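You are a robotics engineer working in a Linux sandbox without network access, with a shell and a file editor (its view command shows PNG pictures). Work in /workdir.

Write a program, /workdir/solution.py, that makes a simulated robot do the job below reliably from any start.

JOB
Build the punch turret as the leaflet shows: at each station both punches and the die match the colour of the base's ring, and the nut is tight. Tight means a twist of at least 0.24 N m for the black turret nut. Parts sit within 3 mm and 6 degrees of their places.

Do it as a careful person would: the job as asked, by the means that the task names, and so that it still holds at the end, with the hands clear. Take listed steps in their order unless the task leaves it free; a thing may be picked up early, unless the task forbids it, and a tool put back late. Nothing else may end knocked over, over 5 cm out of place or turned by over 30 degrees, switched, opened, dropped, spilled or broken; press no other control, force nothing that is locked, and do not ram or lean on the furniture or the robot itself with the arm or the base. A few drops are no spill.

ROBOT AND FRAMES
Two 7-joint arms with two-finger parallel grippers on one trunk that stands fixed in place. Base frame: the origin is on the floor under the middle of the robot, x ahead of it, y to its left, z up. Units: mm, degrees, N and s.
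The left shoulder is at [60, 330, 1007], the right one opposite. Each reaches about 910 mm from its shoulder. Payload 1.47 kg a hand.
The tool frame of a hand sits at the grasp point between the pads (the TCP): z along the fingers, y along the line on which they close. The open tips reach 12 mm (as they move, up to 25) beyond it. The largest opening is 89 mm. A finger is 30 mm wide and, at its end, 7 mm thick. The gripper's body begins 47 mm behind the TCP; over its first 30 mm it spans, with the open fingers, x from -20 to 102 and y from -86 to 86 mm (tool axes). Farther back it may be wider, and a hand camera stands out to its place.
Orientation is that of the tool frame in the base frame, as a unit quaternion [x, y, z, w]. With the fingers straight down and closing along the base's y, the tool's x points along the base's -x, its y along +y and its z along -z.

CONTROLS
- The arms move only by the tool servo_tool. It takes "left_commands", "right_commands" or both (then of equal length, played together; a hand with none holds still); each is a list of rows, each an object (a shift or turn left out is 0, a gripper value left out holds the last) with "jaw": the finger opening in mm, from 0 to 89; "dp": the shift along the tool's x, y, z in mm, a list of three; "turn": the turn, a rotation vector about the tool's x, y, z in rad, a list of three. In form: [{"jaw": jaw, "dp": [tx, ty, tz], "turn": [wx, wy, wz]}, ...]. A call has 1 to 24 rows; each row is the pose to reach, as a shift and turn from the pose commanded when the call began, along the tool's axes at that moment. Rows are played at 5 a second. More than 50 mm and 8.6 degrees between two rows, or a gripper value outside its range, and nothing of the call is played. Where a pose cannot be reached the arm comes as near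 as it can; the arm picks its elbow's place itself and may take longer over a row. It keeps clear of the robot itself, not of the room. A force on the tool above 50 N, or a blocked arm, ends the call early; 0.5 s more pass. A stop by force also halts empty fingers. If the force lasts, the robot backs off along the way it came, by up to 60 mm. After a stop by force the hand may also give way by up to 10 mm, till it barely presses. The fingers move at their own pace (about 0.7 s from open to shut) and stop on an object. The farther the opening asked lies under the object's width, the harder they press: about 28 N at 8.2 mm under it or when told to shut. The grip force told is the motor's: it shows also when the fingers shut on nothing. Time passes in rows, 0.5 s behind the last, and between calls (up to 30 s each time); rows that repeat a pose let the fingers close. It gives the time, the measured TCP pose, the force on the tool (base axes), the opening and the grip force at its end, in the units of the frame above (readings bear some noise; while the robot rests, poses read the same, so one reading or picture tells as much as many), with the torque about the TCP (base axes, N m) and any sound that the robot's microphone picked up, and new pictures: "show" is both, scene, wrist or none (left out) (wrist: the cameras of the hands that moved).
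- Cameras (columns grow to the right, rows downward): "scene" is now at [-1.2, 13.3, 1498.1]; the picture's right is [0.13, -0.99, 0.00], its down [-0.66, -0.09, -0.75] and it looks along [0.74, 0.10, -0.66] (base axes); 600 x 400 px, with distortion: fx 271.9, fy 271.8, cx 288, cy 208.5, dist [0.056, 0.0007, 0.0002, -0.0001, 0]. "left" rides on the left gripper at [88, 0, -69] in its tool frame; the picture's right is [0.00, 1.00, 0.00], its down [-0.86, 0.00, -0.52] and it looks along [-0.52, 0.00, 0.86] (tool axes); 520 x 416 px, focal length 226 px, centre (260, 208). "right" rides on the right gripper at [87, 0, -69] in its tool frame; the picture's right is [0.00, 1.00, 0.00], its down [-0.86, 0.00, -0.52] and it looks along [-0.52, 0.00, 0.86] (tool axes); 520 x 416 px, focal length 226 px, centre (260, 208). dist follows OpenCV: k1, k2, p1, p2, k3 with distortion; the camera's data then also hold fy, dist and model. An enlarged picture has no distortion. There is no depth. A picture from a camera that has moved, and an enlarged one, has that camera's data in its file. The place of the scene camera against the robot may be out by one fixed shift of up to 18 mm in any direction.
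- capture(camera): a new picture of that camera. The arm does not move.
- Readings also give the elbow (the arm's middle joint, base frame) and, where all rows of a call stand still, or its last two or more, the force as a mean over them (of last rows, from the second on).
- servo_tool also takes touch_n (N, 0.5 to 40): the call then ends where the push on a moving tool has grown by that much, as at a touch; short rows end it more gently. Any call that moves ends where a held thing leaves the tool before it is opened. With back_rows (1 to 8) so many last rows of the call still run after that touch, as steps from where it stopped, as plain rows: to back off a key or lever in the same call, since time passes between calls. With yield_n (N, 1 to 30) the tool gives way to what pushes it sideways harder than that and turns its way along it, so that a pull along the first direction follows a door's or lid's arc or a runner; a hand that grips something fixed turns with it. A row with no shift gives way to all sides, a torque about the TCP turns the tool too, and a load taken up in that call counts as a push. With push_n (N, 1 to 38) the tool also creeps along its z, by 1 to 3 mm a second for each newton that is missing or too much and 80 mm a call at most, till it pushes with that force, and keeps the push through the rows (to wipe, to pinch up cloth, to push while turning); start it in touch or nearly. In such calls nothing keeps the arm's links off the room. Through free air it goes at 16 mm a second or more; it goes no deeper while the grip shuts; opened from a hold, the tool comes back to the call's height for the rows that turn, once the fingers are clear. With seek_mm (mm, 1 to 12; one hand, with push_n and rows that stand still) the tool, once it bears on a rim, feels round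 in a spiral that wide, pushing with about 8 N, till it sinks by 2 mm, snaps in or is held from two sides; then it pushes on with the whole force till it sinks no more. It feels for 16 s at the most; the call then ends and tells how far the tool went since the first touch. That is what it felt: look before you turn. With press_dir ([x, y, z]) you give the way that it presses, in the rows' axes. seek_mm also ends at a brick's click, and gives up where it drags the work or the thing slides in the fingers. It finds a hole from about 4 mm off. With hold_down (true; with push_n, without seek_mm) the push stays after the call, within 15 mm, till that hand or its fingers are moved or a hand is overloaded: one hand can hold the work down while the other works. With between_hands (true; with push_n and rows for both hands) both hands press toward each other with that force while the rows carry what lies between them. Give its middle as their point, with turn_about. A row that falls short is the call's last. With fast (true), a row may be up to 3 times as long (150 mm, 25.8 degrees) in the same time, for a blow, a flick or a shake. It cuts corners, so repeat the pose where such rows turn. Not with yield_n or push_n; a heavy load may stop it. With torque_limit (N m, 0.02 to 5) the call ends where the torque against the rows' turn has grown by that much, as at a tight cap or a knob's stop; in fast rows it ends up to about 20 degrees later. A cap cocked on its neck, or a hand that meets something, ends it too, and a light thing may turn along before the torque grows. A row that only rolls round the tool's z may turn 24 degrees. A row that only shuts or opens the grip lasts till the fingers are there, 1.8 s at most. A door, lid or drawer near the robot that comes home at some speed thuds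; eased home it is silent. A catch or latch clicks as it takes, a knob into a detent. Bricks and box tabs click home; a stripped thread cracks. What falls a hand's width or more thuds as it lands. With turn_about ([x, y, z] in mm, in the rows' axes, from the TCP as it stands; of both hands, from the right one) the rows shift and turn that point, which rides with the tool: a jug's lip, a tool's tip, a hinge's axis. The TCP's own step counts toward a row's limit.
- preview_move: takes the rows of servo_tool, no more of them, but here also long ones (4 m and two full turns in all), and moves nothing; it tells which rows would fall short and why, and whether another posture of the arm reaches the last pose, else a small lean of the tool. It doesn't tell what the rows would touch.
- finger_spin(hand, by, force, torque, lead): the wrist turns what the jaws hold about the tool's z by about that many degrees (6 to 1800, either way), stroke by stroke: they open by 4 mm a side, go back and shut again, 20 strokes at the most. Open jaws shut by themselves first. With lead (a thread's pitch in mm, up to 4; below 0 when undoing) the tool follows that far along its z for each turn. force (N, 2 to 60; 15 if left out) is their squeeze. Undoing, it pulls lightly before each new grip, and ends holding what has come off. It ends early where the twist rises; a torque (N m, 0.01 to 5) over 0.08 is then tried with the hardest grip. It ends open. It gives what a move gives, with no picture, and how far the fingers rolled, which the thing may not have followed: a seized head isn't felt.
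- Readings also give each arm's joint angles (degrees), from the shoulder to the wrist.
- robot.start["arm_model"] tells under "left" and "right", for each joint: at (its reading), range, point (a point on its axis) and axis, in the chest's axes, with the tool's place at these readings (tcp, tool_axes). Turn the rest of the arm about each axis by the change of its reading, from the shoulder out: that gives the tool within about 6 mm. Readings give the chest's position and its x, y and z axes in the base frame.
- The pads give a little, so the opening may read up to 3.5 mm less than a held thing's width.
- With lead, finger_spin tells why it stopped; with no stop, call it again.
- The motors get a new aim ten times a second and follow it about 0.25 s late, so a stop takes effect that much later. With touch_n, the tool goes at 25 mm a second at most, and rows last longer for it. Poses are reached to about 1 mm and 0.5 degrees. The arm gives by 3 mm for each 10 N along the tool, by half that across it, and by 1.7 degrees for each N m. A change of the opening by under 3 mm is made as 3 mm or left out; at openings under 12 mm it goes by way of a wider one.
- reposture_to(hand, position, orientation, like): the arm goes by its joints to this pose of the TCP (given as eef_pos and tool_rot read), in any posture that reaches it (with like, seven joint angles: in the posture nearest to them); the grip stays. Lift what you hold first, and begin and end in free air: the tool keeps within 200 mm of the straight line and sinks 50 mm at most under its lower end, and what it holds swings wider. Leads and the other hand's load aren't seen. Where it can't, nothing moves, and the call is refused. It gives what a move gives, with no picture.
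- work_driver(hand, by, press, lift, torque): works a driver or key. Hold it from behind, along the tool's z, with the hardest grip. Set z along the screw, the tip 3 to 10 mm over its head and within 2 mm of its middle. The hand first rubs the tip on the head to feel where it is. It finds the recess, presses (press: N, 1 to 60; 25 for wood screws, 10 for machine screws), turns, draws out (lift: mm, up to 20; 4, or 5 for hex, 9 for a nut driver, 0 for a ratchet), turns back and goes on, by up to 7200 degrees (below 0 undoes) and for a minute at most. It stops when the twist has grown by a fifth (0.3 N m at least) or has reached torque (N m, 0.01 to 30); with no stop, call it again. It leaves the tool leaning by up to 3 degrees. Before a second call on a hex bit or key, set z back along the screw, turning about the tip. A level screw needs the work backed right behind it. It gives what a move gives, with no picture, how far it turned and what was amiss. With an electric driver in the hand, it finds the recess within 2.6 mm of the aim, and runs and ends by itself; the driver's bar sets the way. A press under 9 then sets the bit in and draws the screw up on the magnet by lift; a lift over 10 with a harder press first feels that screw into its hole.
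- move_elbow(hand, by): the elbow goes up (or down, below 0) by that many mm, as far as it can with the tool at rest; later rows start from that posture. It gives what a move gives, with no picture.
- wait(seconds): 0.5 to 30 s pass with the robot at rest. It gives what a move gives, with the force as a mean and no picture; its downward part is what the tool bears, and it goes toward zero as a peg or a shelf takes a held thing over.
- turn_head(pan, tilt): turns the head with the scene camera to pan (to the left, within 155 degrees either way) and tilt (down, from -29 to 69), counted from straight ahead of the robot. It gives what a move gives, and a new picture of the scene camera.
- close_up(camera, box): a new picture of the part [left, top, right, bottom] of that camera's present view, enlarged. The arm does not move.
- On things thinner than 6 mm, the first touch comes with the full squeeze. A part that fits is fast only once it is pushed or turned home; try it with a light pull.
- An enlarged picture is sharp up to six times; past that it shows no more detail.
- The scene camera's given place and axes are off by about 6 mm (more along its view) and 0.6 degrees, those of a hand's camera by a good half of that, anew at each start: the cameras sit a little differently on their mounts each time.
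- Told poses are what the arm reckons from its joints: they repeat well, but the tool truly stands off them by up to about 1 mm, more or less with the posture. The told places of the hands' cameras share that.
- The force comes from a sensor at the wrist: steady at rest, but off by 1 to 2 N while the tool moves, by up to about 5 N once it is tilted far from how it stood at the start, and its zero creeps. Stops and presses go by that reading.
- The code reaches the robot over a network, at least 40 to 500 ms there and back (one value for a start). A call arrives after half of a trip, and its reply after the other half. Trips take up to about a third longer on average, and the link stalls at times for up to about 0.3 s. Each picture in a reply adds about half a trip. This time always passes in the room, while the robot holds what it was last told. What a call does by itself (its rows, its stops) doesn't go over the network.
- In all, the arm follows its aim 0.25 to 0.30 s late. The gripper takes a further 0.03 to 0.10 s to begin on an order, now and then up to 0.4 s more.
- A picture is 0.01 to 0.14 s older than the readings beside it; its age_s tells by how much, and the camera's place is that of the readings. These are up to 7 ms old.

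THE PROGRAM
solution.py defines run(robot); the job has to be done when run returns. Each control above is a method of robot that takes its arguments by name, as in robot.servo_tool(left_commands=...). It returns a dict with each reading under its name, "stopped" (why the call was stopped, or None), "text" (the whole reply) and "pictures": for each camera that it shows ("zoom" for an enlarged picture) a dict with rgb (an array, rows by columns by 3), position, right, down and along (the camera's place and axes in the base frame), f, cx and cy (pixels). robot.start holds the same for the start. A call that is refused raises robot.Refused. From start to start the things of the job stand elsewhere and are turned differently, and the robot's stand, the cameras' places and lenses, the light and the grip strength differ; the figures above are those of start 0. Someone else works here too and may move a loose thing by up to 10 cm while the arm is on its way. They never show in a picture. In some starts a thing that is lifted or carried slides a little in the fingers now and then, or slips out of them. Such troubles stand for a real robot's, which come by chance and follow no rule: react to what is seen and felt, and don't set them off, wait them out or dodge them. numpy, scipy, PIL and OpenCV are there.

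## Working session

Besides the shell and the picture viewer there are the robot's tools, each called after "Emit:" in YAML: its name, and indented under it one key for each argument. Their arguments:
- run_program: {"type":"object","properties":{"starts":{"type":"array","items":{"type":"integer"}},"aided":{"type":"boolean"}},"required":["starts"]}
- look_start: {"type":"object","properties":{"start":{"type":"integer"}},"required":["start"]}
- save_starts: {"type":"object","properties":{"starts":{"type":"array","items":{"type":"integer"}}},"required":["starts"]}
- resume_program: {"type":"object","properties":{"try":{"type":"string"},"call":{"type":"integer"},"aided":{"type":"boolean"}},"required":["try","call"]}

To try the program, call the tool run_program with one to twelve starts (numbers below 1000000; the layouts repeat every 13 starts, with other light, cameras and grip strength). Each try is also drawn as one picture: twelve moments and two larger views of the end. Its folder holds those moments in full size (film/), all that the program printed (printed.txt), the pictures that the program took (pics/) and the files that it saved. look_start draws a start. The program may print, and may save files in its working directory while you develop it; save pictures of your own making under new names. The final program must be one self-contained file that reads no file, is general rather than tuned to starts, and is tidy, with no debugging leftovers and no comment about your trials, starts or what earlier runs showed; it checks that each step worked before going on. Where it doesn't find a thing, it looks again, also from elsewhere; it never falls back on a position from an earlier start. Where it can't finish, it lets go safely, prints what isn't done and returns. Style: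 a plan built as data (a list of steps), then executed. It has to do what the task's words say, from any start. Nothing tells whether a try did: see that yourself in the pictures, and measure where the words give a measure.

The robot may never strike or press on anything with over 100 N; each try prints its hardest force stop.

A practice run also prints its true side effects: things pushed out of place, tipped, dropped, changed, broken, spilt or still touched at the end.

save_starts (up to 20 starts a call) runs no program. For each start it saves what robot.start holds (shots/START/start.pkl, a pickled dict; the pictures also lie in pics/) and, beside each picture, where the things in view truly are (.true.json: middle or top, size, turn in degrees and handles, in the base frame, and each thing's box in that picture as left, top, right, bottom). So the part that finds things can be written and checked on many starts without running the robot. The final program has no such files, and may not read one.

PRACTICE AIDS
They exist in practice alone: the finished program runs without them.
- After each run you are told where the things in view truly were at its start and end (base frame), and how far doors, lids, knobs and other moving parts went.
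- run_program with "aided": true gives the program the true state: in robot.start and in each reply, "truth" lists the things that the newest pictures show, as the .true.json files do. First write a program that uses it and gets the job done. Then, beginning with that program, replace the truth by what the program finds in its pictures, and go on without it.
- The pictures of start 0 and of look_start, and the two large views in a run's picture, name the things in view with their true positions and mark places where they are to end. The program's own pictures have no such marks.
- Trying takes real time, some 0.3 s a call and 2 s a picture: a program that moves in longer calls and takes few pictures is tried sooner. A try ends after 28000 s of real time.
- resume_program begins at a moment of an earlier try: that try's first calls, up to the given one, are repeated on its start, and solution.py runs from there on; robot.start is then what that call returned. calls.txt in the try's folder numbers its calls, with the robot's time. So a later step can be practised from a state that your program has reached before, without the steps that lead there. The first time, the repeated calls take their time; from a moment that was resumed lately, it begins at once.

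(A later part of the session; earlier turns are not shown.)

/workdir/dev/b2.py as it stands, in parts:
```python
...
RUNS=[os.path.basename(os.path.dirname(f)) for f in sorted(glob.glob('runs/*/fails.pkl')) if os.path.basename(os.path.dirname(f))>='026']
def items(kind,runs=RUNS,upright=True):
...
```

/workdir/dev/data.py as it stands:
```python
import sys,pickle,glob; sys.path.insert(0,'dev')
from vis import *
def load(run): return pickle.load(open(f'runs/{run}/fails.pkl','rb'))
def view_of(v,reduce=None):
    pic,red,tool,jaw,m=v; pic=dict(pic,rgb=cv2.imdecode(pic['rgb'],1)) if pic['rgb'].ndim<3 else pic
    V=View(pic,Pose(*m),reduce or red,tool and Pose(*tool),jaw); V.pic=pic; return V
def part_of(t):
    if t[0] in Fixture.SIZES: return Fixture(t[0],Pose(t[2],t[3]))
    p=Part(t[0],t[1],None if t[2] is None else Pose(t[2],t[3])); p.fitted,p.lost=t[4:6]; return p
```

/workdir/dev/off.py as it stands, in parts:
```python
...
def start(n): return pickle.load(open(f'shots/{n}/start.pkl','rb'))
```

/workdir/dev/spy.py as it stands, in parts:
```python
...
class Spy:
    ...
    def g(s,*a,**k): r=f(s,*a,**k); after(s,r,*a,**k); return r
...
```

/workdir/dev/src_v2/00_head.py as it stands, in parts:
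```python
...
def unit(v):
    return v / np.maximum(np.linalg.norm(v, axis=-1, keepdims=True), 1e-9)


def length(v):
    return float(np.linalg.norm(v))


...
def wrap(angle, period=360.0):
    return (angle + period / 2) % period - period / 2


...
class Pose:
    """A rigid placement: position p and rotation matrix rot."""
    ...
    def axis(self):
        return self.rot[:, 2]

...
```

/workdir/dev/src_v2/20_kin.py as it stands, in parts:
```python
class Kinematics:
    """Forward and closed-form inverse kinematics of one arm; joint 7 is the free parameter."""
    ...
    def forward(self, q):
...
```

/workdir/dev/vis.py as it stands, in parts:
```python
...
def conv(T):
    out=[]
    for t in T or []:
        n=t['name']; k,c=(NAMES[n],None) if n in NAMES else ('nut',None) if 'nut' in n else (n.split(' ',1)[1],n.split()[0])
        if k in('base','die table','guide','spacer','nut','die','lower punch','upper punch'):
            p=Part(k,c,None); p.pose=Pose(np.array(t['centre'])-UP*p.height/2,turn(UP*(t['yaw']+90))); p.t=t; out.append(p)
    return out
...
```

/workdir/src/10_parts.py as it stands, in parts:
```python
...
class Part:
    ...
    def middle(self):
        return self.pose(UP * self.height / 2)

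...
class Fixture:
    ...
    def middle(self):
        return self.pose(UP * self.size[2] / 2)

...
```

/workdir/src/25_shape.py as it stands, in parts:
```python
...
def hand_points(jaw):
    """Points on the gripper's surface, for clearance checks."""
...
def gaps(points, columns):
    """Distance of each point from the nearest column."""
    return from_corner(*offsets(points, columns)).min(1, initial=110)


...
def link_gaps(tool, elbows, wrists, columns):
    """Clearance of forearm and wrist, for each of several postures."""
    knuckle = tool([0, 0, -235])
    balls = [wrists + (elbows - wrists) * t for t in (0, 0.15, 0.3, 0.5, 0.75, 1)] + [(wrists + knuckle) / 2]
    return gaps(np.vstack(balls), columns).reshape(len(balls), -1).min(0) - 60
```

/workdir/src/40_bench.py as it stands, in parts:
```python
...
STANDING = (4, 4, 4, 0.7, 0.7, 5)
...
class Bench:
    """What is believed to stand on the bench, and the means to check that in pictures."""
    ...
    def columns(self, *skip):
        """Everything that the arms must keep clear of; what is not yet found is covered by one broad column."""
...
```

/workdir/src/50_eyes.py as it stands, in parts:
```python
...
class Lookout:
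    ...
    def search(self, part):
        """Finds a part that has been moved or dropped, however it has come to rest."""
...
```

```bash
cd /workdir; grep -B6 -A12 "does not sit" runs/029_start15/log.txt | cut -c1-170; echo; sed -n '/^== 19/,$p' runs/029_start18/log.txt | cut -c1-190
```

```text
   #747 servo_tool [ 539.8  142.2 1190.7] F [-0.5, 1.5, 0.3] w 24.8 stopped in row 3 (left hand): the force on the tool changed by as much 
   #748 servo_tool [ 541.   139.9 1110.9] F [-0.4, 1.1, 0.1] w 24.8  
  [190] #750 green upper punch 0.95/83  d [-0.   0.5  1.6] lean1.5  err[ 1.  -2.3 -1.2] tilt4
  seated True over 3.1 drop 0.2 h-48
  [191] #755 guide 0.78/199  d [ 0.   0.  -0.3] lean0.1 yaw-3.0 err[-0.2 -0.3  0. ] tilt0 dyaw0.0
  [192] #755 green upper punch 0.82/66  d [ 1.5 -1.6  2.6] lean0.1  err[ 3.  -3.2 -1.9] tilt4
SETBACK #755 t1269 the green upper punch does not sit right
  [193] hunt #762 green upper punch [(0.79, 59, [550, 130, 1049], 0)] [([547, 133, 1050], 4), ([612, 62, 1045], 0)]
  [194] hunt #765 green upper punch [(0.89, 81, [550, 130, 1049], 0), (0.72, 45, [573, 123, 1054], 31)] [([547, 133, 1050], 4), ([612, 62, 1045], 0)]
  [195] hunt #768 green upper punch [(0.69, 41, [550, 128, 1047], 1), (0.46, -7, [545, 137, 1059], 53)] [([547, 133, 1050], 4), ([612, 62, 1045], 0)]
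  confirm True [ 548.  132. 1051.] lean0 dir0 err[ 1.  -0.8  0.5] tilt4
  [196] #771 green upper punch 0.87/76  d [ 1.5 -1.8 -2. ] lean0.3  err[ 2.7 -2.8 -1.5] tilt4
  [197] #774 green upper punch 0.91/84  d [-0.2  0.1  0.2] lean0.4  err[ 2.5 -2.8 -1.3] tilt4
  grip left w24.5 h-50 c4.2 [ 15 -20  -1 134  71  32 -88]
  [198] #778 green upper punch 0.71/44  d [ 0.  -0.2 -0.2] lean0.3  err[ 0.4 -1.7 -1.7] tilt1
  [199] #782 green upper punch 0.81/66  d [-1.5  1.1  0.4] lean0.8  err[ 0.1 -0.9 -1.6] tilt1
  [200] #782 guide 0.74/166  d [ 0.2  0.  -0.2] lean0.1 yaw-2.8 err[ 0.  -0.2 -0.2] tilt0 dyaw0.2
  [201] #786 green upper punch 0.72/47  d [ 0.3 -0.3  0.3] lean0.3  err[-0.6 -1.6 -0.9] tilt0
  [202] #786 guide 0.77/140  d [ 0.1 -0.8 -0.2] lean0.1 yaw-3.1 err[ 0.2 -1.  -0.4] tilt0 dyaw-0.1

== 19 fit the upper punch at the far right #721 t1155 real2146
  [182] #726 green upper punch 0.89/126  d [ 0.3  0.8 -1.4] lean0.1  err[ 0.4  1.2 -0.8] tilt0
  [183] #729 green upper punch 0.91/88  d [ 0.  -0.1 -0.3] lean0.2  err[ 0.4  1.  -1.1] tilt0
  grip right w25.0 h90 c9.6 [  -7   27    6   90   60   77 -114]
  [184] #733 green upper punch 0.81/70  d [-0.8  0.1  0.4] lean0.1  err[-0.2  0.2 -1.3] tilt0
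  [185] #739 green upper punch 0.87/78  d [ 0.6  2.9 -0.7] lean1.6  err[-0.7  1.6 -1.9] tilt0
  [186] #739 guide 0.74/142  d [0.3 1.1 0.3] lean0.1 yaw-3.5 err[-0.   0.9 -0.1] tilt0 dyaw0.5
  [187] #743 green upper punch 0.88/78  d [ 0.5  2.3 -0.3] lean1.5  err[-0.7  3.  -2.2] tilt2
  [188] #743 guide 0.85/171  d [-0.1 -0.4  0.2] lean0.1 yaw-3.2 err[-0.1  0.5  0.1] tilt0 dyaw0.8
  [189] #750 green upper punch 0.91/83  d [-0.4  0.9  0.1] lean0.3  err[-0.9  3.7 -2.7] tilt3
  [190] #750 guide 0.84/176  d [-0.1  0.1  0.1] lean0.1 yaw-3.2 err[-0.3  0.6  0.2] tilt0 dyaw0.8
  [191] #758 green upper punch 0.95/84  d [ 0.2 -0.   0.5] lean0.9  err[ 0.6  1.4 -1.5] tilt0
  seated True over 1.7 drop 0.0 h97
  [192] #763 guide 0.81/184  d [ 0.4 -0.  -0. ] lean0.1 yaw-3.4 err[0.1 0.6 0.2] tilt0 dyaw0.6
  [193] #763 green upper punch 0.95/93  d [-0.6 -0.8 -0.5] lean0.1  err[-0.2  0.5  0.3] tilt0
== 20 fit the upper punch at the near left #763 t1208 real2219
  [194] #769 green upper punch 0.88/122  d [ 0.1 -0.8 -0.5] lean0.1  err[-0.4 -0.1  0.1] tilt0
  [195] #772 green upper punch 0.92/88  d [ 0.4 -0.1 -0.4] lean0.1  err[-0.1 -0.2 -0.3] tilt0
  grip left w25.0 h-0 c4.4 [ 31  24  14  98 -85  40 104]
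   #774 servo_tool [ 632.   -81.3 1047.5] F [0.4, -0.7, -0.8] w 0.0 stopped in row 5 (left hand): the held thing left the tool; the comman 
SETBACK #774 t1227 the green upper punch slipped out of the left hand
  [196] hunt #781 green upper punch [] [([646, -81, 945], 0), ([610, 60, 1045], 0)]
  [197] hunt #794 green upper punch [(0.71, 81, [635, -79, 954], 0), (0.73, 70, [656, -82, 937], 0)] [([646, -81, 945], 0), ([610, 60, 1045], 0)]
  [198] hunt #797 green upper punch [(0.87, 113, [646, -80, 945], 0), (0.48, -2, [646, -80, 956], 180)] [([646, -81, 945], 0), ([610, 60, 1045], 0)]
  [199] hunt #800 green upper punch [(0.86, 131, [647, -81, 945], 0), (0.52, 3, [649, -77, 949], 180)] [([646, -81, 945], 0), ([610, 60, 1045], 0)]
  confirm True [647. -80. 945.] lean0 dir0 err[ 0.5  0.7 -0.4] tilt0
  [200] #806 green upper punch 0.89/123  d [-0.7 -0.9  0.5] lean0.1  err[-0.  -0.2  0.1] tilt0
  [201] #809 green upper punch 0.92/88  d [ 0.4 -0.1 -0.4] lean0.1  err[ 0.2 -0.2 -0.4] tilt0
  grip left w24.3 h0 c4.4 [ 34  24  11  97 -84  40 104]
  [202] #813 green upper punch 0.91/84  d [ 2.1 -0.8 -0.6] lean1.3  err[ 1.4 -0.5 -0.9] tilt0
  [203] #821 green upper punch 0.89/80  d [ 0.6 -0.4  0.4] lean0.3  err[ 0.6 -1.7 -0.8] tilt1
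  [204] #821 guide 0.68/128  d [-0.8 -0.3  0.2] lean0.2 yaw-3.5 err[-0.7  0.3  0.3] tilt0 dyaw0.5
  [205] #825 green upper punch 0.84/70  d [ 0.  -0.4 -0.3] lean0.2  err[ 1.1 -1.4 -1.7] tilt2
  [206] #825 guide 0.70/115  d [ 0.  -0.5  0.1] lean0.2 yaw-3.5 err[-0.6 -0.2  0.4] tilt0 dyaw0.5
  [207] #830 green upper punch 0.92/77  d [-0.1  0.6  1. ] lean0.3  err[ 0.1 -0.1 -0.9] tilt0
  seated True over 1.3 drop 0.2 h-48
  [208] #835 guide 0.74/158  d [ 0.3 -0.1 -0.4] lean0.2 yaw-3.6 err[-0.3 -0.3  0. ] tilt0 dyaw0.4
  [209] #835 green upper punch 0.90/84  d [-0.4 -0.  -0.1] lean0.0  err[ 0.2 -0.4  0.3] tilt0
== 21 fit the upper punch at the near right #835 t1330 real2367
  [210] #841 red upper punch 0.90/126  d [ 1.2  1.1 -1.2] lean0.1  err[ 0.8  1.4 -0.6] tilt0
  [211] #844 red upper punch 0.90/83  d [-0.2  0.2 -0.5] lean0.2  err[ 0.5  1.6 -1.2] tilt0
  grip right w25.0 h40 c4.1 [-12  19   1 113 -90 -42  59]
  [212] #848 red upper punch 0.89/82  d [ 2.   2.5 -0.6] lean1.7  err[ 1.2  2.5 -1.9] tilt0
   #851 reposture_to [ 576.1 -105.7 1066.8] F [0.4, 0.9, -0.6] w 0.0 stopped (right hand): the held thing left the tool; the commanded pose 
SETBACK #851 t1356 the red upper punch slipped out of the right hand
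  [213] hunt #858 red upper punch [(0.6, 35, [606, -68, 903], 84), (0.59, 32, [606, -68, 905], 83)] [([605, -69, 907], 90), ([614, 128, 1045], 0)]
  [214] hunt #861 red upper punch [(0.63, 47, [606, -70, 901], 94), (0.61, 41, [606, -69, 902], 86)] [([605, -69, 907], 90), ([614, 128, 1045], 0)]
  [215] hunt #864 red upper punch [(0.62, 42, [608, -67, 902], 86), (0.62, 40, [608, -67, 902], 85)] [([605, -69, 907], 90), ([614, 128, 1045], 0)]
  confirm True [605. -70. 907.] lean92 dir94 err[ 0.1 -0.9  0.4] tilt90
  relay 0 None
  shove ('right', np.float64(1.5), array([ 583., -123.,  933.]), array([-0.,  0., -1.]), array([ 4., 24.,  0.]))
  [216] hunt #875 red upper punch [(0.55, 19, [608, -67, 906], 86), (0.51, 4, [606, -56, 905], 90)] [([608, -67, 907], 90), ([614, 128, 1045], 0)]
  [217] hunt #878 red upper punch [(0.65, 52, [609, -67, 900], 91), (0.62, 45, [609, -67, 901], 88)] [([608, -67, 907], 90), ([614, 128, 1045], 0)]
  [218] hunt #881 red upper punch [(0.61, 32, [611, -66, 901], 87), (0.58, 23, [612, -65, 901], 85)] [([608, -67, 907], 90), ([614, 128, 1045], 0)]
  confirm True [608. -67. 909.] lean88 dir102 err[ 0.2 -0.1  1.7] tilt90
  relay 0 None
  shove ('right', np.float64(-1.7), array([ 600., -134.,  929.]), array([ 0.34,  0.07, -0.94]), array([-5., 24.,  0.]))
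  [219] hunt #891 red upper punch [(0.59, 33, [606, -53, 901], 88), (0.54, 14, [604, -42, 901], 88)] [([605, -53, 907], 90), ([614, 128, 1045], 0)]
  [220] hunt #894 red upper punch [(0.66, 59, [606, -52, 900], 89), (0.65, 51, [606, -53, 899], 91)] [([605, -53, 907], 90), ([614, 128, 1045], 0)]
  [221] hunt #897 red upper punch [(0.67, 53, [609, -51, 902], 87), (0.66, 51, [609, -51, 902], 86)] [([605, -53, 907], 90), ([614, 128, 1045], 0)]
  confirm False
  [222] hunt #900 red upper punch [] [([605, -53, 907], 90), ([614, 128, 1045], 0)]
  [223] hunt #903 red upper punch [(0.43, -6, [535, 58, 1029], 147), (0.4, -16, [567, 81, 1025], 88)] [([605, -53, 907], 90), ([614, 128, 1045], 0)]
  confirm False
  [224] hunt #915 red upper punch [(0.48, -10, [595, -52, 917], 88), (0.47, -12, [594, -52, 918], 88)] [([605, -53, 907], 90), ([614, 128, 1045], 0)]
  [225] hunt #918 red upper punch [(0.57, 27, [606, -53, 903], 93), (0.56, 21, [604, -42, 902], 90)] [([605, -53, 907], 90), ([614, 128, 1045], 0)]
  [226] hunt #922 red upper punch [(0.67, 51, [608, -49, 900], 85), (0.68, 50, [608, -49, 899], 85)] [([605, -53, 907], 90), ([614, 128, 1045], 0)]
  confirm True [606. -53. 905.] lean87 dir101 err[ 1.   0.4 -2.3] tilt90
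  relay 0 None
  shove ('right', np.float64(6.3), array([631., -22., 929.]), array([ 0.34,  0.06, -0.94]), array([-24.,  -4.,   0.]))
  [227] hunt #933 red upper punch [(0.62, 43, [600, -55, 905], 87), (0.56, 20, [595, -46, 904], 89)] [([599, -55, 907], 90), ([614, 128, 1045], 0)]
  [228] hunt #936 red upper punch [(0.69, 68, [601, -55, 901], 91), (0.69, 62, [601, -54, 901], 86)] [([599, -55, 907], 90), ([614, 128, 1045], 0)]
  [229] hunt #939 red upper punch [(0.63, 33, [603, -53, 901], 85), (0.62, 32, [604, -54, 901], 89)] [([599, -55, 907], 90), ([614, 128, 1045], 0)]
  confirm True [600. -55. 910.] lean85 dir122 err[0.6 0.2 3. ] tilt90
  relay 0 None
  shove ('right', np.float64(1.9), array([ 605., -114.,  926.]), array([-0.,  0., -1.]), array([-7., 23.,  0.]))
SETBACK #946 t1579 the red upper punch does not come to rest where it can be taken
  [230] hunt #953 red upper punch [(0.66, 54, [600, -47, 902], 93), (0.62, 42, [599, -47, 903], 90)] [([598, -47, 908], 97), ([614, 128, 1045], 0)]
  [231] hunt #956 red upper punch [(0.68, 64, [600, -47, 901], 96), (0.67, 59, [600, -47, 901], 92)] [([598, -47, 908], 97), ([614, 128, 1045], 0)]
  [232] hunt #959 red upper punch [(0.66, 49, [603, -46, 901], 97), (0.63, 44, [602, -46, 902], 92)] [([598, -47, 908], 97), ([614, 128, 1045], 0)]
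  confirm True [599. -47. 905.] lean94 dir123 err[ 1.1 -0.4 -2.7] tilt97
  relay 0 None
  shove ('right', np.float64(2.5), array([ 606., -106.,  925.]), array([ 0., -0., -1.]), array([-7., 23.,  0.]))
  [233] hunt #970 red upper punch [(0.62, 43, [598, -39, 901], 91), (0.62, 42, [598, -39, 901], 92)] [([597, -40, 907], 95), ([614, 128, 1045], 0)]
  [234] hunt #973 red upper punch [(0.69, 68, [599, -40, 900], 96), (0.65, 53, [592, -30, 899], 85)] [([597, -40, 907], 95), ([614, 128, 1045], 0)]
  [235] hunt #976 red upper punch [(0.7, 66, [602, -38, 900], 96), (0.66, 53, [601, -38, 901], 93)] [([597, -40, 907], 95), ([614, 128, 1045], 0)]
  confirm True [597. -40. 906.] lean94 dir124 err[ 0.5  0.  -1.3] tilt95
  relay 0 None
  shove ('right', np.float64(23.1), array([604., -97., 933.]), array([ 0.,  0., -1.]), array([-8., 23.,  0.]))
  [236] hunt #986 red upper punch [(0.66, 57, [597, -30, 900], 91), (0.62, 42, [596, -31, 901], 91)] [([595, -31, 906], 94), ([614, 128, 1045], 0)]
  [237] hunt #989 red upper punch [(0.7, 71, [597, -30, 899], 94), (0.66, 56, [591, -21, 898], 86)] [([595, -31, 906], 94), ([614, 128, 1045], 0)]
  [238] hunt #992 red upper punch [(0.7, 66, [600, -29, 899], 95), (0.65, 51, [593, -20, 899], 87)] [([595, -31, 906], 94), ([614, 128, 1045], 0)]
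  confirm True [596. -31. 904.] lean92 dir126 err[ 1.1  0.2 -1.9] tilt94
  relay 1 (array([501.,   6., 902.]), array([-0.87,  0.5 ,  0.  ]))
  [239] #997 red upper punch 0.74/62  d [-2.4  3.1  1.7] lean93.1  err[-0.7  3.7 -0.9] tilt94
  [240] #1000 red upper punch 0.68/30  d [ 0.3 -0.3  1. ] lean93.4  err[-0.3  3.5 -0.2] tilt94
  grip right w18.9 h127 c29.4 [20 36  1 74 25 79 68]
  [241] #1006 red upper punch 0.44/-12 NO d [-1.6  2.9 -0. ] lean94.1  err[-2.   6.2 -1.3] tilt94
   #1009 servo_tool [455.2  21.9 924.1] F [-0.4, 0.0, 0.3] w 18.9 stopped in row 9 (right hand): the force on the tool changed by as muc 
  [242] hunt #1017 red upper punch [(0.68, 65, [464, 30, 896], 86), (0.58, 30, [455, 35, 897], 91)] [([463, 29, 901], 88), ([614, 128, 1045], 0)]
  [243] hunt #1020 red upper punch [(0.71, 81, [465, 30, 894], 86), (0.71, 81, [465, 30, 893], 88)] [([463, 29, 901], 88), ([614, 128, 1045], 0)]
  [244] hunt #1023 red upper punch [(0.62, 45, [458, 37, 895], 92), (0.59, 33, [456, 37, 897], 96)] [([463, 29, 901], 88), ([614, 128, 1045], 0)]
  confirm True [464.  30. 902.] lean85 dir152 err[0.6 0.7 1.2] tilt88
  [245] #1027 red upper punch 0.80/130  d [ 0.8 -2.2  2.5] lean87.7  err[ 1.6 -0.8  1.4] tilt88
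  [246] #1030 red upper punch 0.88/151  d [ 0.9 -0.2 -0.5] lean87.7  err[ 2.5 -1.   0.8] tilt88
  grip right w18.9 h-47 c17.3 [ 26  23  34 101 -42  74 -78]
  [247] #1037 red upper punch 0.77/75  d [0.3 0.7 0.4] lean87.6  err[ 2.6 -1.7  1. ] tilt88
  [248] #1045 red upper punch 0.61/31  d [-1.   1.8  0.4] lean0.4  err[-0.8  0.7 -0.4] tilt0
  [249] #1045 guide 0.71/174  d [-0.4  1.   0.6] lean0.1 yaw-4.0 err[-0.7  0.6  0.6] tilt0 dyaw-0.0
  [250] #1049 red upper punch 0.58/22  d [ 0.7  0.1 -0. ] lean0.2  err[-0.5  0.9 -0.8] tilt0
  [251] #1049 guide 0.78/220  d [ 0.1  0.1 -0. ] lean0.1 yaw-4.0 err[-0.6  0.7  0.6] tilt0 dyaw-0.0
  [252] #1053 red upper punch 0.74/58  d [-0.1  0.4 -0.1] lean0.3  err[ 0.   1.1 -1.1] tilt0
  seated True over 42.8 drop 42.1 h56
  [253] #1058 guide 0.74/194  d [ 0.4  0.  -0. ] lean0.1 yaw-4.0 err[-0.2  0.7  0.5] tilt0 dyaw0.0
  [254] #1058 red upper punch 0.83/71  d [-0.3  0.6  3.7] lean0.5  err[-0.7  1.8 -0.3] tilt2
SETBACK #1058 t1789 the red upper punch does not sit right
  [255] hunt #1065 red upper punch [(0.96, 95, [543, 67, 1048], 0)] [([544, 65, 1050], 2), ([614, 128, 1045], 0)]
  [256] hunt #1068 red upper punch [(0.96, 94, [543, 66, 1050], 0), (0.77, 56, [559, 69, 1048], 19)] [([544, 65, 1050], 2), ([614, 128, 1045], 0)]
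  [257] hunt #1071 red upper punch [(0.74, 54, [544, 66, 1050], 1), (0.46, -7, [538, 62, 1059], 52)] [([544, 65, 1050], 2), ([614, 128, 1045], 0)]
  confirm True [ 543.   66. 1051.] lean0 dir0 err[-1.2  0.7  1.3] tilt2
  [258] #1075 red upper punch 0.92/86  d [ 0.5  1.4 -1.6] lean0.2  err[-0.7  2.2 -0.4] tilt2
  [259] #1078 red upper punch 0.92/86  d [ 0.3 -0.5 -0.5] lean0.2  err[-0.4  1.7 -0.9] tilt2
  grip right w25.3 h40 c3.8 [ 44  -3  -4 128   7  -5  -7]
  [260] #1082 red upper punch 0.73/52  d [ 0.   1.2 -0.4] lean0.3  err[-0.2  2.9 -1.2] tilt2
  [261] #1086 red upper punch 0.83/77  d [ 0.1 -1.7  0.3] lean0.7  err[ 0.1  2.2 -1.2] tilt2
  [262] #1086 guide 0.77/238  d [-0.3  0.1  0.3] lean0.1 yaw-4.0 err[-0.5  0.8  0.8] tilt0 dyaw0.0
  [263] #1090 red upper punch 0.76/60  d [ 0.3 -0.1 -0.2] lean0.1  err[ 0.2  1.3 -1.3] tilt1
  [264] #1090 guide 0.78/169  d [ 0.1  0.5 -0.4] lean0.1 yaw-3.7 err[-0.4  1.3  0.5] tilt0 dyaw0.3
  [265] #1098 red upper punch 0.89/72  d [ 0.  -0.1  0. ] lean0.4  err[ 0.3  1.7 -0.9] tilt1
  seated True over 2.3 drop 1.3 h42
  [266] #1103 guide 0.77/229  d [ 0.3 -0.6 -0.2] lean0.2 yaw-3.9 err[-0.1  0.7  0.3] tilt0 dyaw0.1
  [267] #1103 red upper punch 0.96/97  d [ 0.1  0.7 -0.5] lean0.2  err[0.6 1.6 0.2] tilt0
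== 22 withdraw the hands #1103 t1856 real3142
```

```bash
cd /workdir; grep -n -B3 -A2 "^#549" runs/029_start19/moves.txt | cut -c1-330; cat > dev/c2.py <<'E'
from b2 import *
import collections
R=collections.defaultdict(list)
for r in RUNS:
    if r<'028': continue
    for e in load(r):
        if e['tag']=='match' and e['extra'][1][0]==10 and tuple(e['extra'][1][1])==STANDING:
            a=part_of(e['extra'][0][0]); b=part_of(e['extra'][4][0]); v=e['views'][0]; cam=np.array(v[0]['position'])
            miss=b.middle-a.middle; s=unit(b.middle-cam); T=[t for t in conv(e['truth']) if (t.kind,t.colour)==(a.kind,a.colour)]
            t=min(T,key=lambda t:length(t.middle-a.middle)) if T else a
            R[a.kind].append((length(np.cross(miss,s)),miss[2],length(miss),b.pose.lean,e['extra'][3][1],np.degrees(np.arccos(-s[2])),t.middle[2]-a.middle[2],abs(wrap(b.pose.yaw-a.pose.yaw,90))))
for k,a in R.items():
    a=np.array(a); ok=abs(a[:,6])<2.5; print(k,ok.sum(),'aside,z,len,lean,share,angle,true,dyaw'); print('  min',a[ok].min(0).round(2)); print('  max',a[ok].max(0).round(2)); print('  bad',a[~ok].round(2))
E
python3 dev/c2.py; grep -h "OFF" runs/02[89]*/log.txt | cut -c1-200 | wc -l; cat runs/02[89]*/moves.txt | wc -l
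```

```text
140-#545 right dt4.0 way42 off1 [ 56.  -7. -24. 138. -35. -13.  26.] -> [ 16. -20. -12. 128. -16.  29.   8.] got [ 16. -20. -13. 128. -16.  28.   9.] at [ 584. -313. 1137.] None | 
141-#546 right dt1.7 way41 off1 [ 16. -20. -13. 128. -16.  28.   9.] -> [-24. -33.  -1. 118.   4.  71. -10.] got [-23. -34.  -2. 119.   3.  70. -10.] at [ 420. -480. 1197.] None | 
142-#548 left dt2.3 way30 off1 [-23. -33.  -1. 118.   3.  70. -10.] -> [ -1. -27.  21. 107.  -0.  70.  20.] got [ -1. -27.  20. 108.  -1.  70.  20.] at [ 460.  165. 1237.] None | 
143:#549 left dt1.9 way40 off57 [ -1. -27.  20. 108.  -1.  70.  20.] -> [ 37.  14.   2. 128. -42. -27.  28.] got [ 19.  -6.  12. 126. -16.  30.  14.] at [ 460. -147.  986.] stopped (left hand): the force on the tool passed its limit at 50 N (the readings are from after the stop); the commanded pose is now the measured one | stop
144-#554 left dt2.1 way64 off2 [ 20.  -8.  12. 121. -11.  36.  10.] -> [ 37.  14.   2. 128. -42. -27.  28.] got [ 35.  14.   4. 129. -41. -27.  26.] at [ 460. -147.  986.] None | stops so far: 1, the hardest at 50 N
145-#564 left dt2.3 way38 off3 [ 39.  24.   2. 122. -34. -29.  20.] -> [  7.  20.  42. 124. -13. -17.  -5.] got [  8.  20.  41. 124. -16. -18.  -2.] at [ 479. -178. 1008.] None | stops so far: 1, the hardest at 50 N
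lower punch 48 aside,z,len,lean,share,angle,true,dyaw
  min [ 0.13 -1.14  0.15  0.01  0.68  1.8  -1.01  0.  ]
  max [ 0.82  1.14  1.24  0.27  0.83 26.42  0.84  0.01]
  bad []
die table 12 aside,z,len,lean,share,angle,true,dyaw
  min [ 0.36 -1.15  0.74  0.24  0.57 11.43 -0.73  0.01]
  max [ 1.02 -0.46  1.41  0.72  0.68 12.69 -0.12  0.52]
  bad []
die 48 aside,z,len,lean,share,angle,true,dyaw
  min [ 0.06 -1.2   0.18  0.    0.96  0.19 -0.35  0.  ]
  max [ 0.79  0.84  1.5   0.08  1.   24.12  1.21  0.02]
  bad []
spacer 12 aside,z,len,lean,share,angle,true,dyaw
  min [ 0.09 -0.33  0.3   0.07  0.95 12.31 -0.06  0.  ]
  max [ 0.92  1.08  1.29  0.54  0.98 13.68  1.24  0.01]
  bad []
guide 12 aside,z,len,lean,share,angle,true,dyaw
  min [ 0.13 -0.49  0.21  0.08  0.69 10.7   0.01  0.01]
  max [ 1.38  0.99  1.52  0.36  0.78 12.71  1.53  0.89]
  bad []
nut 12 aside,z,len,lean,share,angle,true,dyaw
  min [ 0.36 -2.54  1.81  0.04  0.73 12.8   0.    0.  ]
  max [ 0.83 -1.62  2.71  0.18  0.82 13.84  0.    0.01]
  bad []
upper punch 40 aside,z,len,lean,share,angle,true,dyaw
  min [ 0.05 -0.48  0.15  0.02  0.88 13.45 -1.02  0.  ]
  max [ 1.12  1.99  2.37  0.5   0.99 20.48  1.9   0.02]
  bad [[ 2.95  2.63  3.49  0.12  0.82 16.56  4.53  0.  ]
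 [ 2.15  3.71  3.84  0.51  0.83 22.05  4.05  0.01]]
30
2456
```

```bash
cd /workdir; cat >> dev/c2.py <<'E'
a=np.array(R['upper punch']); print(a[np.argsort(-a[:,1])][:12].round(2))
for r in RUNS:
    if r<'028': continue
    z=[(e['own'][0][0][0],round(e['extra'][4][0][2][2]-890-{'base':0,'die table':79,'guide':170}[e['own'][0][0]],1)) for e in load(r) if e['tag']=='match' and tuple(e['extra'][1][1])==(3,3,.5,.1,.1,2) and e['extra'][2]]
    print(r,*[f"{k}{min(v for a,v in z if a==k):.1f}..{max(v for a,v in z if a==k):.1f}" for k in 'bdg'])
E
python3 dev/c2.py | tail -26; grep -h "OFF" runs/02[89]*/log.txt | cut -c1-160 | head -30
```

```text
  bad [[ 2.95  2.63  3.49  0.12  0.82 16.56  4.53  0.  ]
 [ 2.15  3.71  3.84  0.51  0.83 22.05  4.05  0.01]]
[[ 2.15  3.71  3.84  0.51  0.83 22.05  4.05  0.01]
 [ 2.95  2.63  3.49  0.12  0.82 16.56  4.53  0.  ]
 [ 0.57  1.99  2.37  0.37  0.94 19.28  1.9   0.  ]
 [ 0.27  1.72  1.8   0.35  0.92 19.86 -0.59  0.  ]
 [ 0.34  1.09  1.23  0.02  0.91 19.73 -0.44  0.  ]
 [ 0.43  1.08  1.09  0.27  0.96 19.25 -0.92  0.  ]
 [ 0.4   1.02  1.26  0.18  0.89 19.28 -0.3   0.  ]
 [ 0.74  0.98  1.17  0.14  0.93 13.61 -0.44  0.  ]
 [ 0.92  0.86  1.46  0.04  0.99 18.09  0.38  0.  ]
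 [ 0.48  0.85  1.16  0.28  0.92 18.95 -0.16  0.  ]
 [ 0.88  0.7   1.27  0.05  0.99 16.07 -0.12  0.  ]
 [ 0.27  0.7   0.71  0.43  0.93 19.04 -0.77  0.  ]]
028_start10 b-0.5..0.2 d-1.3..-0.3 g-0.8..0.3
028_start11 b-0.5..0.9 d-1.3..0.3 g-0.7..0.3
028_start8 b-0.2..0.8 d-0.9..0.1 g-0.1..0.4
028_start9 b-0.8..0.3 d-1.6..-0.2 g-0.9..-0.6
029_start14 b-0.4..1.1 d-1.2..-0.3 g-0.9..0.4
029_start15 b-0.3..0.1 d-1.2..-0.3 g-1.0..0.3
029_start18 b-0.6..0.1 d-0.5..0.2 g-0.6..0.8
029_start19 b-0.4..0.6 d-1.4..0.2 g-0.7..0.5
029_start20 b-0.1..0.3 d-1.3..-0.0 g-0.5..0.3
029_start22 b-0.9..0.7 d-1.4..0.2 g-2.4..0.2
029_start24 b-0.2..0.4 d-1.2..-0.3 g-0.5..0.6
029_start25 b-0.6..0.1 d-1.0..0.3 g-0.7..0.1
   OFF #166 right dt1.8 way42 off13 [ 51. -12. -36. 151. -56. -25.  31.] -> [ 35.  -1.  -1. 145. -15. -25.  10.] got [ 48.  -1. -13. 146. -13. -25.   9.] at [ 4
   OFF #198 left dt2.9 way4 off26 [ 28.  29.  11. 107. -30. -16.  18.] -> [ 22.  27.  23. 108.  -5. -13.  -7.] got [ 24.  27.  16. 106. -31. -13.  18.] at [ 587
   OFF #202 left dt2.7 way3 off16 [ 28.  31.  17. 106.  -4. -15.  -7.] -> [ 27.  28.  22. 105.  12. -12. -22.] got [ 28.  28.  18. 105.  -4. -12.  -7.] at [ 586
   OFF #429 left dt1.7 way32 off20 [-32.  22.  79. 131.  10. -12. -30.] -> [-64.  29. 111. 140.  21. -10. -50.] got [-64.  29. 108. 141.   1. -10. -32.] at [ 47
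   OFF #207 left dt2.5 way4 off25 [ 32.  30.   9. 106. -24. -16.  14.] -> [ 27.  27.  20. 107.  -0. -13. -10.] got [ 29.  27.  13. 106. -25. -13.  14.] at [ 579
   OFF #311 left dt3.0 way18 off13 [  57.   12.  -16.  120. -103.   26.  125.] -> [  84.   -3.  -42.  137. -120.   24.  132.] got [  72.   -3.  -29.  137. -120.
   OFF #313 left dt1.8 way32 off15 [  97.  -34.  -65.  151. -135.   29.  115.] -> [  84.  -64.  -80.  157. -129.   22.   68.] got [  88.  -54.  -75.  155. -130.
   OFF #169 right dt1.4 way22 off20 [ -58.   17.   37.  111. -117.  -54.   67.] -> [-92.   4.  79. 132. -99. -46.  58.] got [ -74.    9.   59.  121. -111.  -49.
   OFF #233 left dt2.8 way35 off88 [ 40.  31.   8. 105.  -4. -15.  -2.] -> [ 38.  29.  19.  99.  50. -12. -55.] got [ 42.  29.  -1. 101. -38. -12.  33.] at [ 56
   OFF #203 left dt3.5 way35 off92 [ 36.  31.  10. 105.  -7. -15.   0.] -> [ 34.  30.  23.  99.  50. -12. -58.] got [ 39.  29.   1. 101. -41. -13.  35.] at [ 57
   OFF #427 right dt1.2 way10 off14 [ 54. -12. -13. 123.  -4.  43.   2.] -> [ 67.  -2. -28. 113.  -1.  44.   0.] got [ 54.  -2. -14. 112.   0.  44.  -1.] at [ 4
   OFF #662 left dt1.7 way27 off21 [ 45. -10.   2. 143.   4. -13.  -3.] -> [ 57. -33. -22. 159.  15.  -8. -28.] got [ 56. -33. -25. 160.  -6.  -8. -10.] at [ 44
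   OFF #173 right dt1.9 way45 off13 [ 40. -12. -28. 150. -64. -28.  38.] -> [ 27.  -1.   6. 145. -19. -25.  12.] got [ 41.  -1.  -7. 146. -19. -26.  12.] at [ 4
   OFF #205 left dt2.5 way3 off17 [ 30.  31.  16. 105.  -7. -15.  -3.] -> [ 28.  29.  21. 105.  10. -12. -20.] got [ 28.  29.  17. 105.  -8. -12.  -3.] at [ 585
   OFF #306 left dt1.6 way27 off13 [ 36. -24.   7. 150.   3.  -7.   1.] -> [ 51.   3.  -6. 146.   9. -29.  -5.] got [ 39.   3.   7. 146.   9. -29.  -6.] at [477
   OFF #518 left dt3.6 way61 off18 [-24.  10.  25. 119.  57.  19. -79.] -> [ 50.   1. -54. 107.  38.  38. -55.] got [ 32.   1. -36. 107.  38.  38. -55.] at [ 67
   OFF #197 left dt2.4 way74 off20 [ 35.  23.  12. 107.  -9.  -9.   3.] -> [-40.  22.  89. 134.   2. -12. -28.] got [-40.  21.  84. 134. -18. -12.  -9.] at [ 47
   OFF #199 right dt1.9 way15 off14 [ 25.   8.  18. 125. -78.  35. -60.] -> [ 10.   0.  33. 122. -64.  37. -75.] got [ 24.   0.  19. 122. -64.  37. -75.] at [ 5
   OFF #275 right dt1.4 way28 off16 [ 34.  -8. -14. 152. -45. -29.  26.] -> [ 20.  -1.  13. 146. -18. -26.  12.] got [ 36.  -1.  -2. 146. -17. -26.  11.] at [ 4
   OFF #305 left dt2.4 way11 off20 [ 37.  25.   5. 113. -19. -19.  12.] -> [ 27.  20.  20. 112.  -3. -10.  -5.] got [ 27.  20.  16. 111. -22. -10.  14.] at [ 55
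   OFF #453 left dt1.4 way21 off32 [ 61.   3. -38. 156. -37. -42.  16.] -> [ 83.  -2. -77. 159. -58. -45.  20.] got [ 51.  -1. -45. 158. -58. -46.  21.] at [445
   OFF #549 left dt1.9 way40 off57 [ -1. -27.  20. 108.  -1.  70.  20.] -> [ 37.  14.   2. 128. -42. -27.  28.] got [ 19.  -6.  12. 126. -16.  30.  14.] at [ 46
   OFF #566 left dt1.5 way31 off12 [-23.  27.  68. 134. -14. -14. -17.] -> [-54.  35.  95. 144. -13. -10. -30.] got [-54.  35.  93. 143. -26. -10. -19.] at [ 44
   OFF #251 left dt2.1 way4 off22 [ 32.  29.  10. 107. -22. -16.  12.] -> [ 26.  27.  20. 108.  -1. -13. -10.] got [ 29.  27.  13. 106. -23. -13.  12.] at [ 577
   OFF #87 right dt2.0 way56 off15 [  7. -15.   3. 126.  42.  16. -30.] -> [ 41.   3.   5. 135.  80. -39. -50.] got [ 26.   3.  20. 135.  80. -40. -50.] at [ 54
   OFF #204 left dt2.1 way3 off13 [ 27.  31.  19. 106.  -4. -15.  -7.] -> [ 25.  29.  23. 106.   9. -12. -20.] got [ 26.  28.  20. 106.  -4. -12.  -7.] at [ 585
   OFF #208 left dt2.1 way62 off27 [ 29.  26.  18. 102.  -4.  -7.  -5.] -> [-35.  22.  85. 133.   3. -12. -28.] got [-34.  20.  78. 131. -24. -13.  -2.] at [ 47
   OFF #576 left dt2.6 way84 off15 [  8. -24.   1. 153.  79. -14. -69.] -> [-90.   2.  71. 125.  59.  37. -92.] got [-76.   1.  57. 125.  60.  38. -93.] at [604
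   OFF #644 left dt1.4 way28 off13 [ 44. -10.   6. 143.  19. -14. -16.] -> [ 57. -32. -19. 159.  23.  -9. -32.] got [ 56. -33. -22. 160.  10.  -9. -22.] at [ 44
   OFF #741 right dt2.6 way93 off13 [-23. -33.  -1. 118.   3.  71.  -9.] -> [  61.    2.  -62.  118.   77.   45. -102.] got [  49.    2.  -50.  118.   77.   44.
```

```bash
cd /workdir; cat > dev/c3.py <<'E'
from data import *
S=start(6); k=Kinematics(S,'left')
st=pickle.load(open('runs/029_start19/states.pkl','rb'))[13]
B=Bench(); B.parts=[part_of(p) for p in st['parts']]; B.base=B.parts[0]; B.fixtures=[part_of(p) for p in st['fix']]; C=B.columns()
q0=np.radians([-1,-27,20,108,-1,70,20]); q1=np.radians([37,14,2,128,-42,-27,28]); qs=np.radians([19,-6,12,126,-16,30,14])
def show(q,t):
    p,R,J,_=k.forward(q); T=Pose(p,R); P=T(hand_points(46)); g=gaps(P,C); print(t,p.round(),T.axis.round(2),'gap',g.min().round(1),hand_points(46)[g.argmin()].round(),'link',link_gaps(T,J[3:4],J[5:6],C).round())
for t in np.linspace(0,1,11): show(q0+(q1-q0)*t,round(t,1))
show(qs,'stop')
E
python3 dev/c3.py; grep -n "^549\|^548" runs/029_start19/calls.txt | cut -c1-600
```

```text
0.0 [ 464.  174. 1231.] [ 0.49  0.01 -0.87] gap 110.0 [-15.  23.  23.] link [50.]
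0.1 [ 503.  161. 1218.] [ 0.55 -0.01 -0.83] gap 110.0 [-15.  23.  23.] link [50.]
0.2 [ 535.  142. 1202.] [ 0.61 -0.04 -0.79] gap 78.6 [-15.  30.  23.] link [50.]
0.3 [ 561.  115. 1184.] [ 0.66 -0.08 -0.74] gap 51.3 [-15.  23.  23.] link [50.]
0.4 [ 579.   82. 1162.] [ 0.7  -0.15 -0.7 ] gap 31.8 [-15. -23.  23.] link [50.]
0.5 [ 587.   44. 1138.] [ 0.72 -0.23 -0.66] gap 31.2 [-15. -30.   5.] link [50.]
0.6 [ 584.    2. 1112.] [ 0.72 -0.32 -0.62] gap 33.3 [ -8. -72. -43.] link [50.]
0.7 [ 570.  -40. 1083.] [ 0.69 -0.43 -0.58] gap 45.3 [ -8. -76. -55.] link [50.]
0.8 [ 544.  -81. 1053.] [ 0.64 -0.54 -0.55] gap 65.8 [-15. -30.  23.] link [50.]
0.9 [ 507. -119. 1023.] [ 0.55 -0.65 -0.52] gap 82.6 [-15.  30.  23.] link [50.]
1.0 [ 461. -149.  994.] [ 0.44 -0.75 -0.49] gap 55.5 [-15.  23.  23.] link [50.]
stop [ 538.   62. 1025.] [ 0.52 -0.13 -0.85] gap 1.5 [  0. -38.  13.] link [50.]
548:548 774.1 s reposture_to
549:549 776.0 s reposture_to
```

```bash
cd /workdir; cat > dev/c4.py <<'E'
import glob,re,numpy as np
np.set_printoptions(suppress=True,linewidth=200)
for f in sorted(glob.glob('runs/*/moves.txt')):
    for l in open(f):
        if 'stopped' in l:
            a=[np.array(x.replace('.','. ').split(),float) for x in re.findall(r'\[([^\]]*)\]',l)[:3]]
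            d=a[1]-a[0]; print(f[5:-10],l.split('[')[0],'goal',d.astype(int),'done',(a[2]-a[0]).astype(int),l.split('stopped')[1][14:40])
E
python3 dev/c4.py; python3 - <<'E'
import glob,re,numpy as np
R=[]
for f in sorted(glob.glob('/workdir/runs/029*/moves.txt')):
    for l in open(f):
        if 'stopped' in l or not l.startswith('#'): continue
        a=[np.array(x.replace('.','. ').split(),float) for x in re.findall(r'\[([^\]]*)\]',l)[:3]]
        R.append((float(re.search(r'dt([\d.]+)',l)[1]),*abs(a[2]-a[0])))
R=np.array(R); m=R[:,1:].max(1)
for lo in range(0,150,10):
    s=(m>=lo)&(m<lo+10)
    if s.any(): print(lo,s.sum(),np.percentile(R[s,0],[0,10,50,90]).round(1))
E
```

```text
025_start1 #381 left dt2.5 way74 off55  goal [ -37   70   32  -32   59   21 -110] done [-20  15  13  19  51 -18 -74] the held thing left the to
025_start1 #438 left dt1.3 way0 off14  goal [ -5  -3   5 -14  -2  14   8] done [0 0 0 0 0 0 0] the held thing left the to
028_start11 #342 right dt2.5 way13 off0  goal [ 13  -3 -13  -1   0  -5   3] done [ 12  -3 -13  -1   0  -4   3]  the held thing left the t
028_start11 #633 left dt1.4 way7 off6  goal [  7  11  -5   0  -1 -11  -5] done [ 3  7  0 -2 -2 -5 -1] the force on the tool pass
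028_start11 #658 left dt1.4 way7 off6  goal [  6  10  -4   1  -1 -11  -5] done [ 2  7  0 -1 -1 -4 -1] the force on the tool pass
028_start11 #683 left dt1.4 way7 off5  goal [  6  10  -5   1  -1 -11  -5] done [ 2  6 -1  0 -2 -6 -1] the force on the tool pass
028_start11 #708 left dt1.4 way8 off5  goal [  6  10  -4   1  -1 -11  -5] done [ 3  7  0 -1 -2 -5 -2] the force on the tool pass
028_start8 #313 left dt1.8 way32 off15  goal [-13 -30 -15   6   6  -7 -47] done [ -9 -20 -10   4   5  -4 -33] the held thing left the to
028_start9 #169 right dt1.4 way22 off20  goal [-34 -13  42  21  18   8  -9] done [-16  -8  22  10   6   5   1]  the held thing left the t
029_start15 #554 left dt3.1 way2 off1  goal [-1 -1  0 -1 -3  2  3] done [ 0 -1 -1 -1 -2  2  2] the held thing left the to
029_start18 #851 right dt1.4 way14 off2  goal [ 15  -1 -11   3   1   1  -1] done [ 13  -1 -10   2   1   1  -1]  the held thing left the t
029_start19 #549 left dt1.9 way40 off57  goal [ 38  41 -18  20 -41 -97   8] done [ 20  21  -8  18 -15 -40  -6] the force on the tool pass
0 139 [1.  1.1 1.9 5.1]
10 245 [1.  1.1 1.4 2.5]
20 230 [1.2 1.3 1.5 2.4]
30 214 [1.4 1.5 1.7 2.6]
40 187 [1.6 1.7 2.  3.4]
50 149 [1.8 1.9 2.1 3.7]
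60 119 [1.9 2.1 2.4 4.3]
70 80 [2.2 2.3 2.5 3.6]
80 60 [2.4 2.6 3.4 5.3]
90 84 [2.6 2.7 3.3 5. ]
100 44 [2.9 2.9 3.4 5.4]
110 27 [3.  3.1 3.4 4.3]
120 14 [3.2 3.3 3.5 4.8]
130 9 [3.5 3.5 3.7 4.3]
140 5 [3.7 3.8 3.9 4. ]
```

```bash
cd /workdir; grep -B1 -A1 "^#381" runs/025_start1/moves.txt | cut -c1-260; grep -B3 -A1 "#381" runs/025_start1/log.txt | cut -c1-200; cat > dev/c3.py <<'E'
from data import *
import re
S=start(1); k=Kinematics(S,'left')
l=[l for l in open('runs/025_start1/moves.txt') if l.startswith('#381')][0]
q0,q1,qs=[np.radians(np.array(x.replace('.','. ').split(),float)) for x in re.findall(r'\[([^\]]*)\]',l)[:3]]
def show(q,t):
    p,R,J,_=k.forward(q); print(t,p.round(),R[:,2].round(2),'elbow',J[3].round(),'wrist',J[5].round())
for t in np.linspace(0,1,11): show(q0+(q1-q0)*t,round(t,1))
show(qs,'stop'); print(np.degrees(k.low),np.degrees(k.high))
q0=np.radians([-1,-27,20,108,-1,70,20]); q1=np.radians([37,14,2,128,-42,-27,28]); qs=np.radians([19,-6,12,126,-16,30,14])
for t in np.linspace(0,1,6): show(q0+(q1-q0)*t,round(t,1))
show(qs,'stop')
E
python3 dev/c3.py
```

```text
#380 left dt1.9 way56 off2 [ 34.   4. -11.  95. -26.  34.  14.] -> [ 29. -22. -25.  80. -11.  90.  -0.] got [ 27. -22. -24.  80. -10.  90.  -0.] at [ 460.  396. 1357.] None | 
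#381 left dt2.5 way74 off55 [ 27. -22. -24.  80. -10.  90.  -0.] -> [ -10.   48.    8.   48.   49.  111. -110.] got [  7.  -7. -11.  99.  41.  72. -74.] at [ 640.  191. 1060.] stopped (left hand): the held thing left the tool; the commanded pose is now the mea
#386 left dt2.3 way70 off1 [  7.  -5. -12.  90.  40.  78. -70.] -> [ 12. -30.  -0. 148.  -0.  28.  -0.] got [ 11. -31.   0. 148.   0.  28.  -0.] at [ 492.  245. 1040.] None | 
  [0] #372 red die 0.98  d [-0.9  1.9  3.7] lean0.7  err[ 0.5 -0.2  3.8] tilt0
  [1] #375 red die 0.97  d [ 0.4 -0.7 -0.8] lean0.7  err[ 0.8 -1.   3. ] tilt0
  grip left w30.1 h-60 c7.3 [ 44  32  -1 110 -37 -26  26]
   OFF #381 left dt2.5 way74 off55 [ 27. -22. -24.  80. -10.  90.  -0.] -> [ -10.   48.    8.   48.   49.  111. -110.] got [  7.  -7. -11.  99.  41.  72. -74.] at [ 640.  191. 1060.] stopped (left han
   #381 reposture_to [ 574.7  232.7 1201.1] F [3.0, -1.4, -2.6] w 0.0 stopped (left hand): the held thing left the tool; the commanded pose  
SETBACK #381 t493 the red die slipped out of the left hand
  [2] hunt red die [(0.87, [590.0, 219.0, 904.0], 89), (0.87, [589.0, 218.0, 904.0], 90), (0.75, [589.0, 219.0, 901.0], 87)] [([588.0, 221.0, 905.0], 90), ([542.0, 67.0, 992.0], 0)]
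0.0 [ 459.  396. 1357.] [ 0.5   0.   -0.87] elbow [  11.  379. 1297.] wrist [ 270.  395. 1534.]
0.1 [ 484.  355. 1336.] [ 0.42 -0.04 -0.91] elbow [  41.  358. 1303.] wrist [ 311.  364. 1528.]
0.2 [ 509.  318. 1309.] [ 0.34 -0.08 -0.94] elbow [  73.  342. 1304.] wrist [ 355.  340. 1514.]
0.3 [ 533.  285. 1276.] [ 0.24 -0.14 -0.96] elbow [ 107.  330. 1301.] wrist [ 401.  323. 1494.]
0.4 [ 556.  256. 1240.] [ 0.14 -0.22 -0.97] elbow [ 142.  323. 1293.] wrist [ 447.  313. 1467.]
0.5 [ 575.  232. 1203.] [ 0.03 -0.3  -0.95] elbow [ 176.  320. 1281.] wrist [ 492.  311. 1434.]
0.6 [ 592.  212. 1167.] [-0.08 -0.39 -0.92] elbow [ 209.  322. 1265.] wrist [ 535.  316. 1396.]
0.7 [ 606.  197. 1134.] [-0.17 -0.49 -0.85] elbow [ 240.  328. 1244.] wrist [ 573.  328. 1354.]
0.8 [ 618.  188. 1105.] [-0.25 -0.6  -0.76] elbow [ 267.  338. 1221.] wrist [ 607.  347. 1308.]
0.9 [ 629.  184. 1081.] [-0.32 -0.7  -0.64] elbow [ 291.  351. 1194.] wrist [ 635.  371. 1259.]
1.0 [ 640.  186. 1062.] [-0.35 -0.79 -0.5 ] elbow [ 310.  367. 1165.] wrist [ 657.  399. 1207.]
stop [ 573.  231. 1207.] [ 0.33 -0.62 -0.71] elbow [  76.  338. 1304.] wrist [ 421.  363. 1369.]
[-175. -116. -175.   -3. -175.  -95. -175.] [175. 118. 175. 181. 175. 178. 175.]
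0.0 [ 464.  174. 1231.] [ 0.49  0.01 -0.87] elbow [ -29.  310. 1291.] wrist [ 281.  196. 1411.]
0.2 [ 535.  142. 1202.] [ 0.61 -0.04 -0.79] elbow [  12.  321. 1301.] wrist [ 331.  185. 1355.]
0.4 [ 579.   82. 1162.] [ 0.7  -0.15 -0.7 ] elbow [  53.  319. 1305.] wrist [ 367.  162. 1287.]
0.6 [ 584.    3. 1112.] [ 0.72 -0.32 -0.62] elbow [  93.  307. 1302.] wrist [ 385.  133. 1212.]
0.8 [ 544.  -81. 1053.] [ 0.64 -0.54 -0.55] elbow [ 128.  285. 1293.] wrist [ 384.  105. 1134.]
1.0 [ 461. -149.  994.] [ 0.44 -0.75 -0.49] elbow [ 156.  255. 1279.] wrist [ 366.   83. 1057.]
stop [ 537.   62. 1025.] [ 0.52 -0.13 -0.85] elbow [  76.  313. 1304.] wrist [ 364.  143. 1199.]
```

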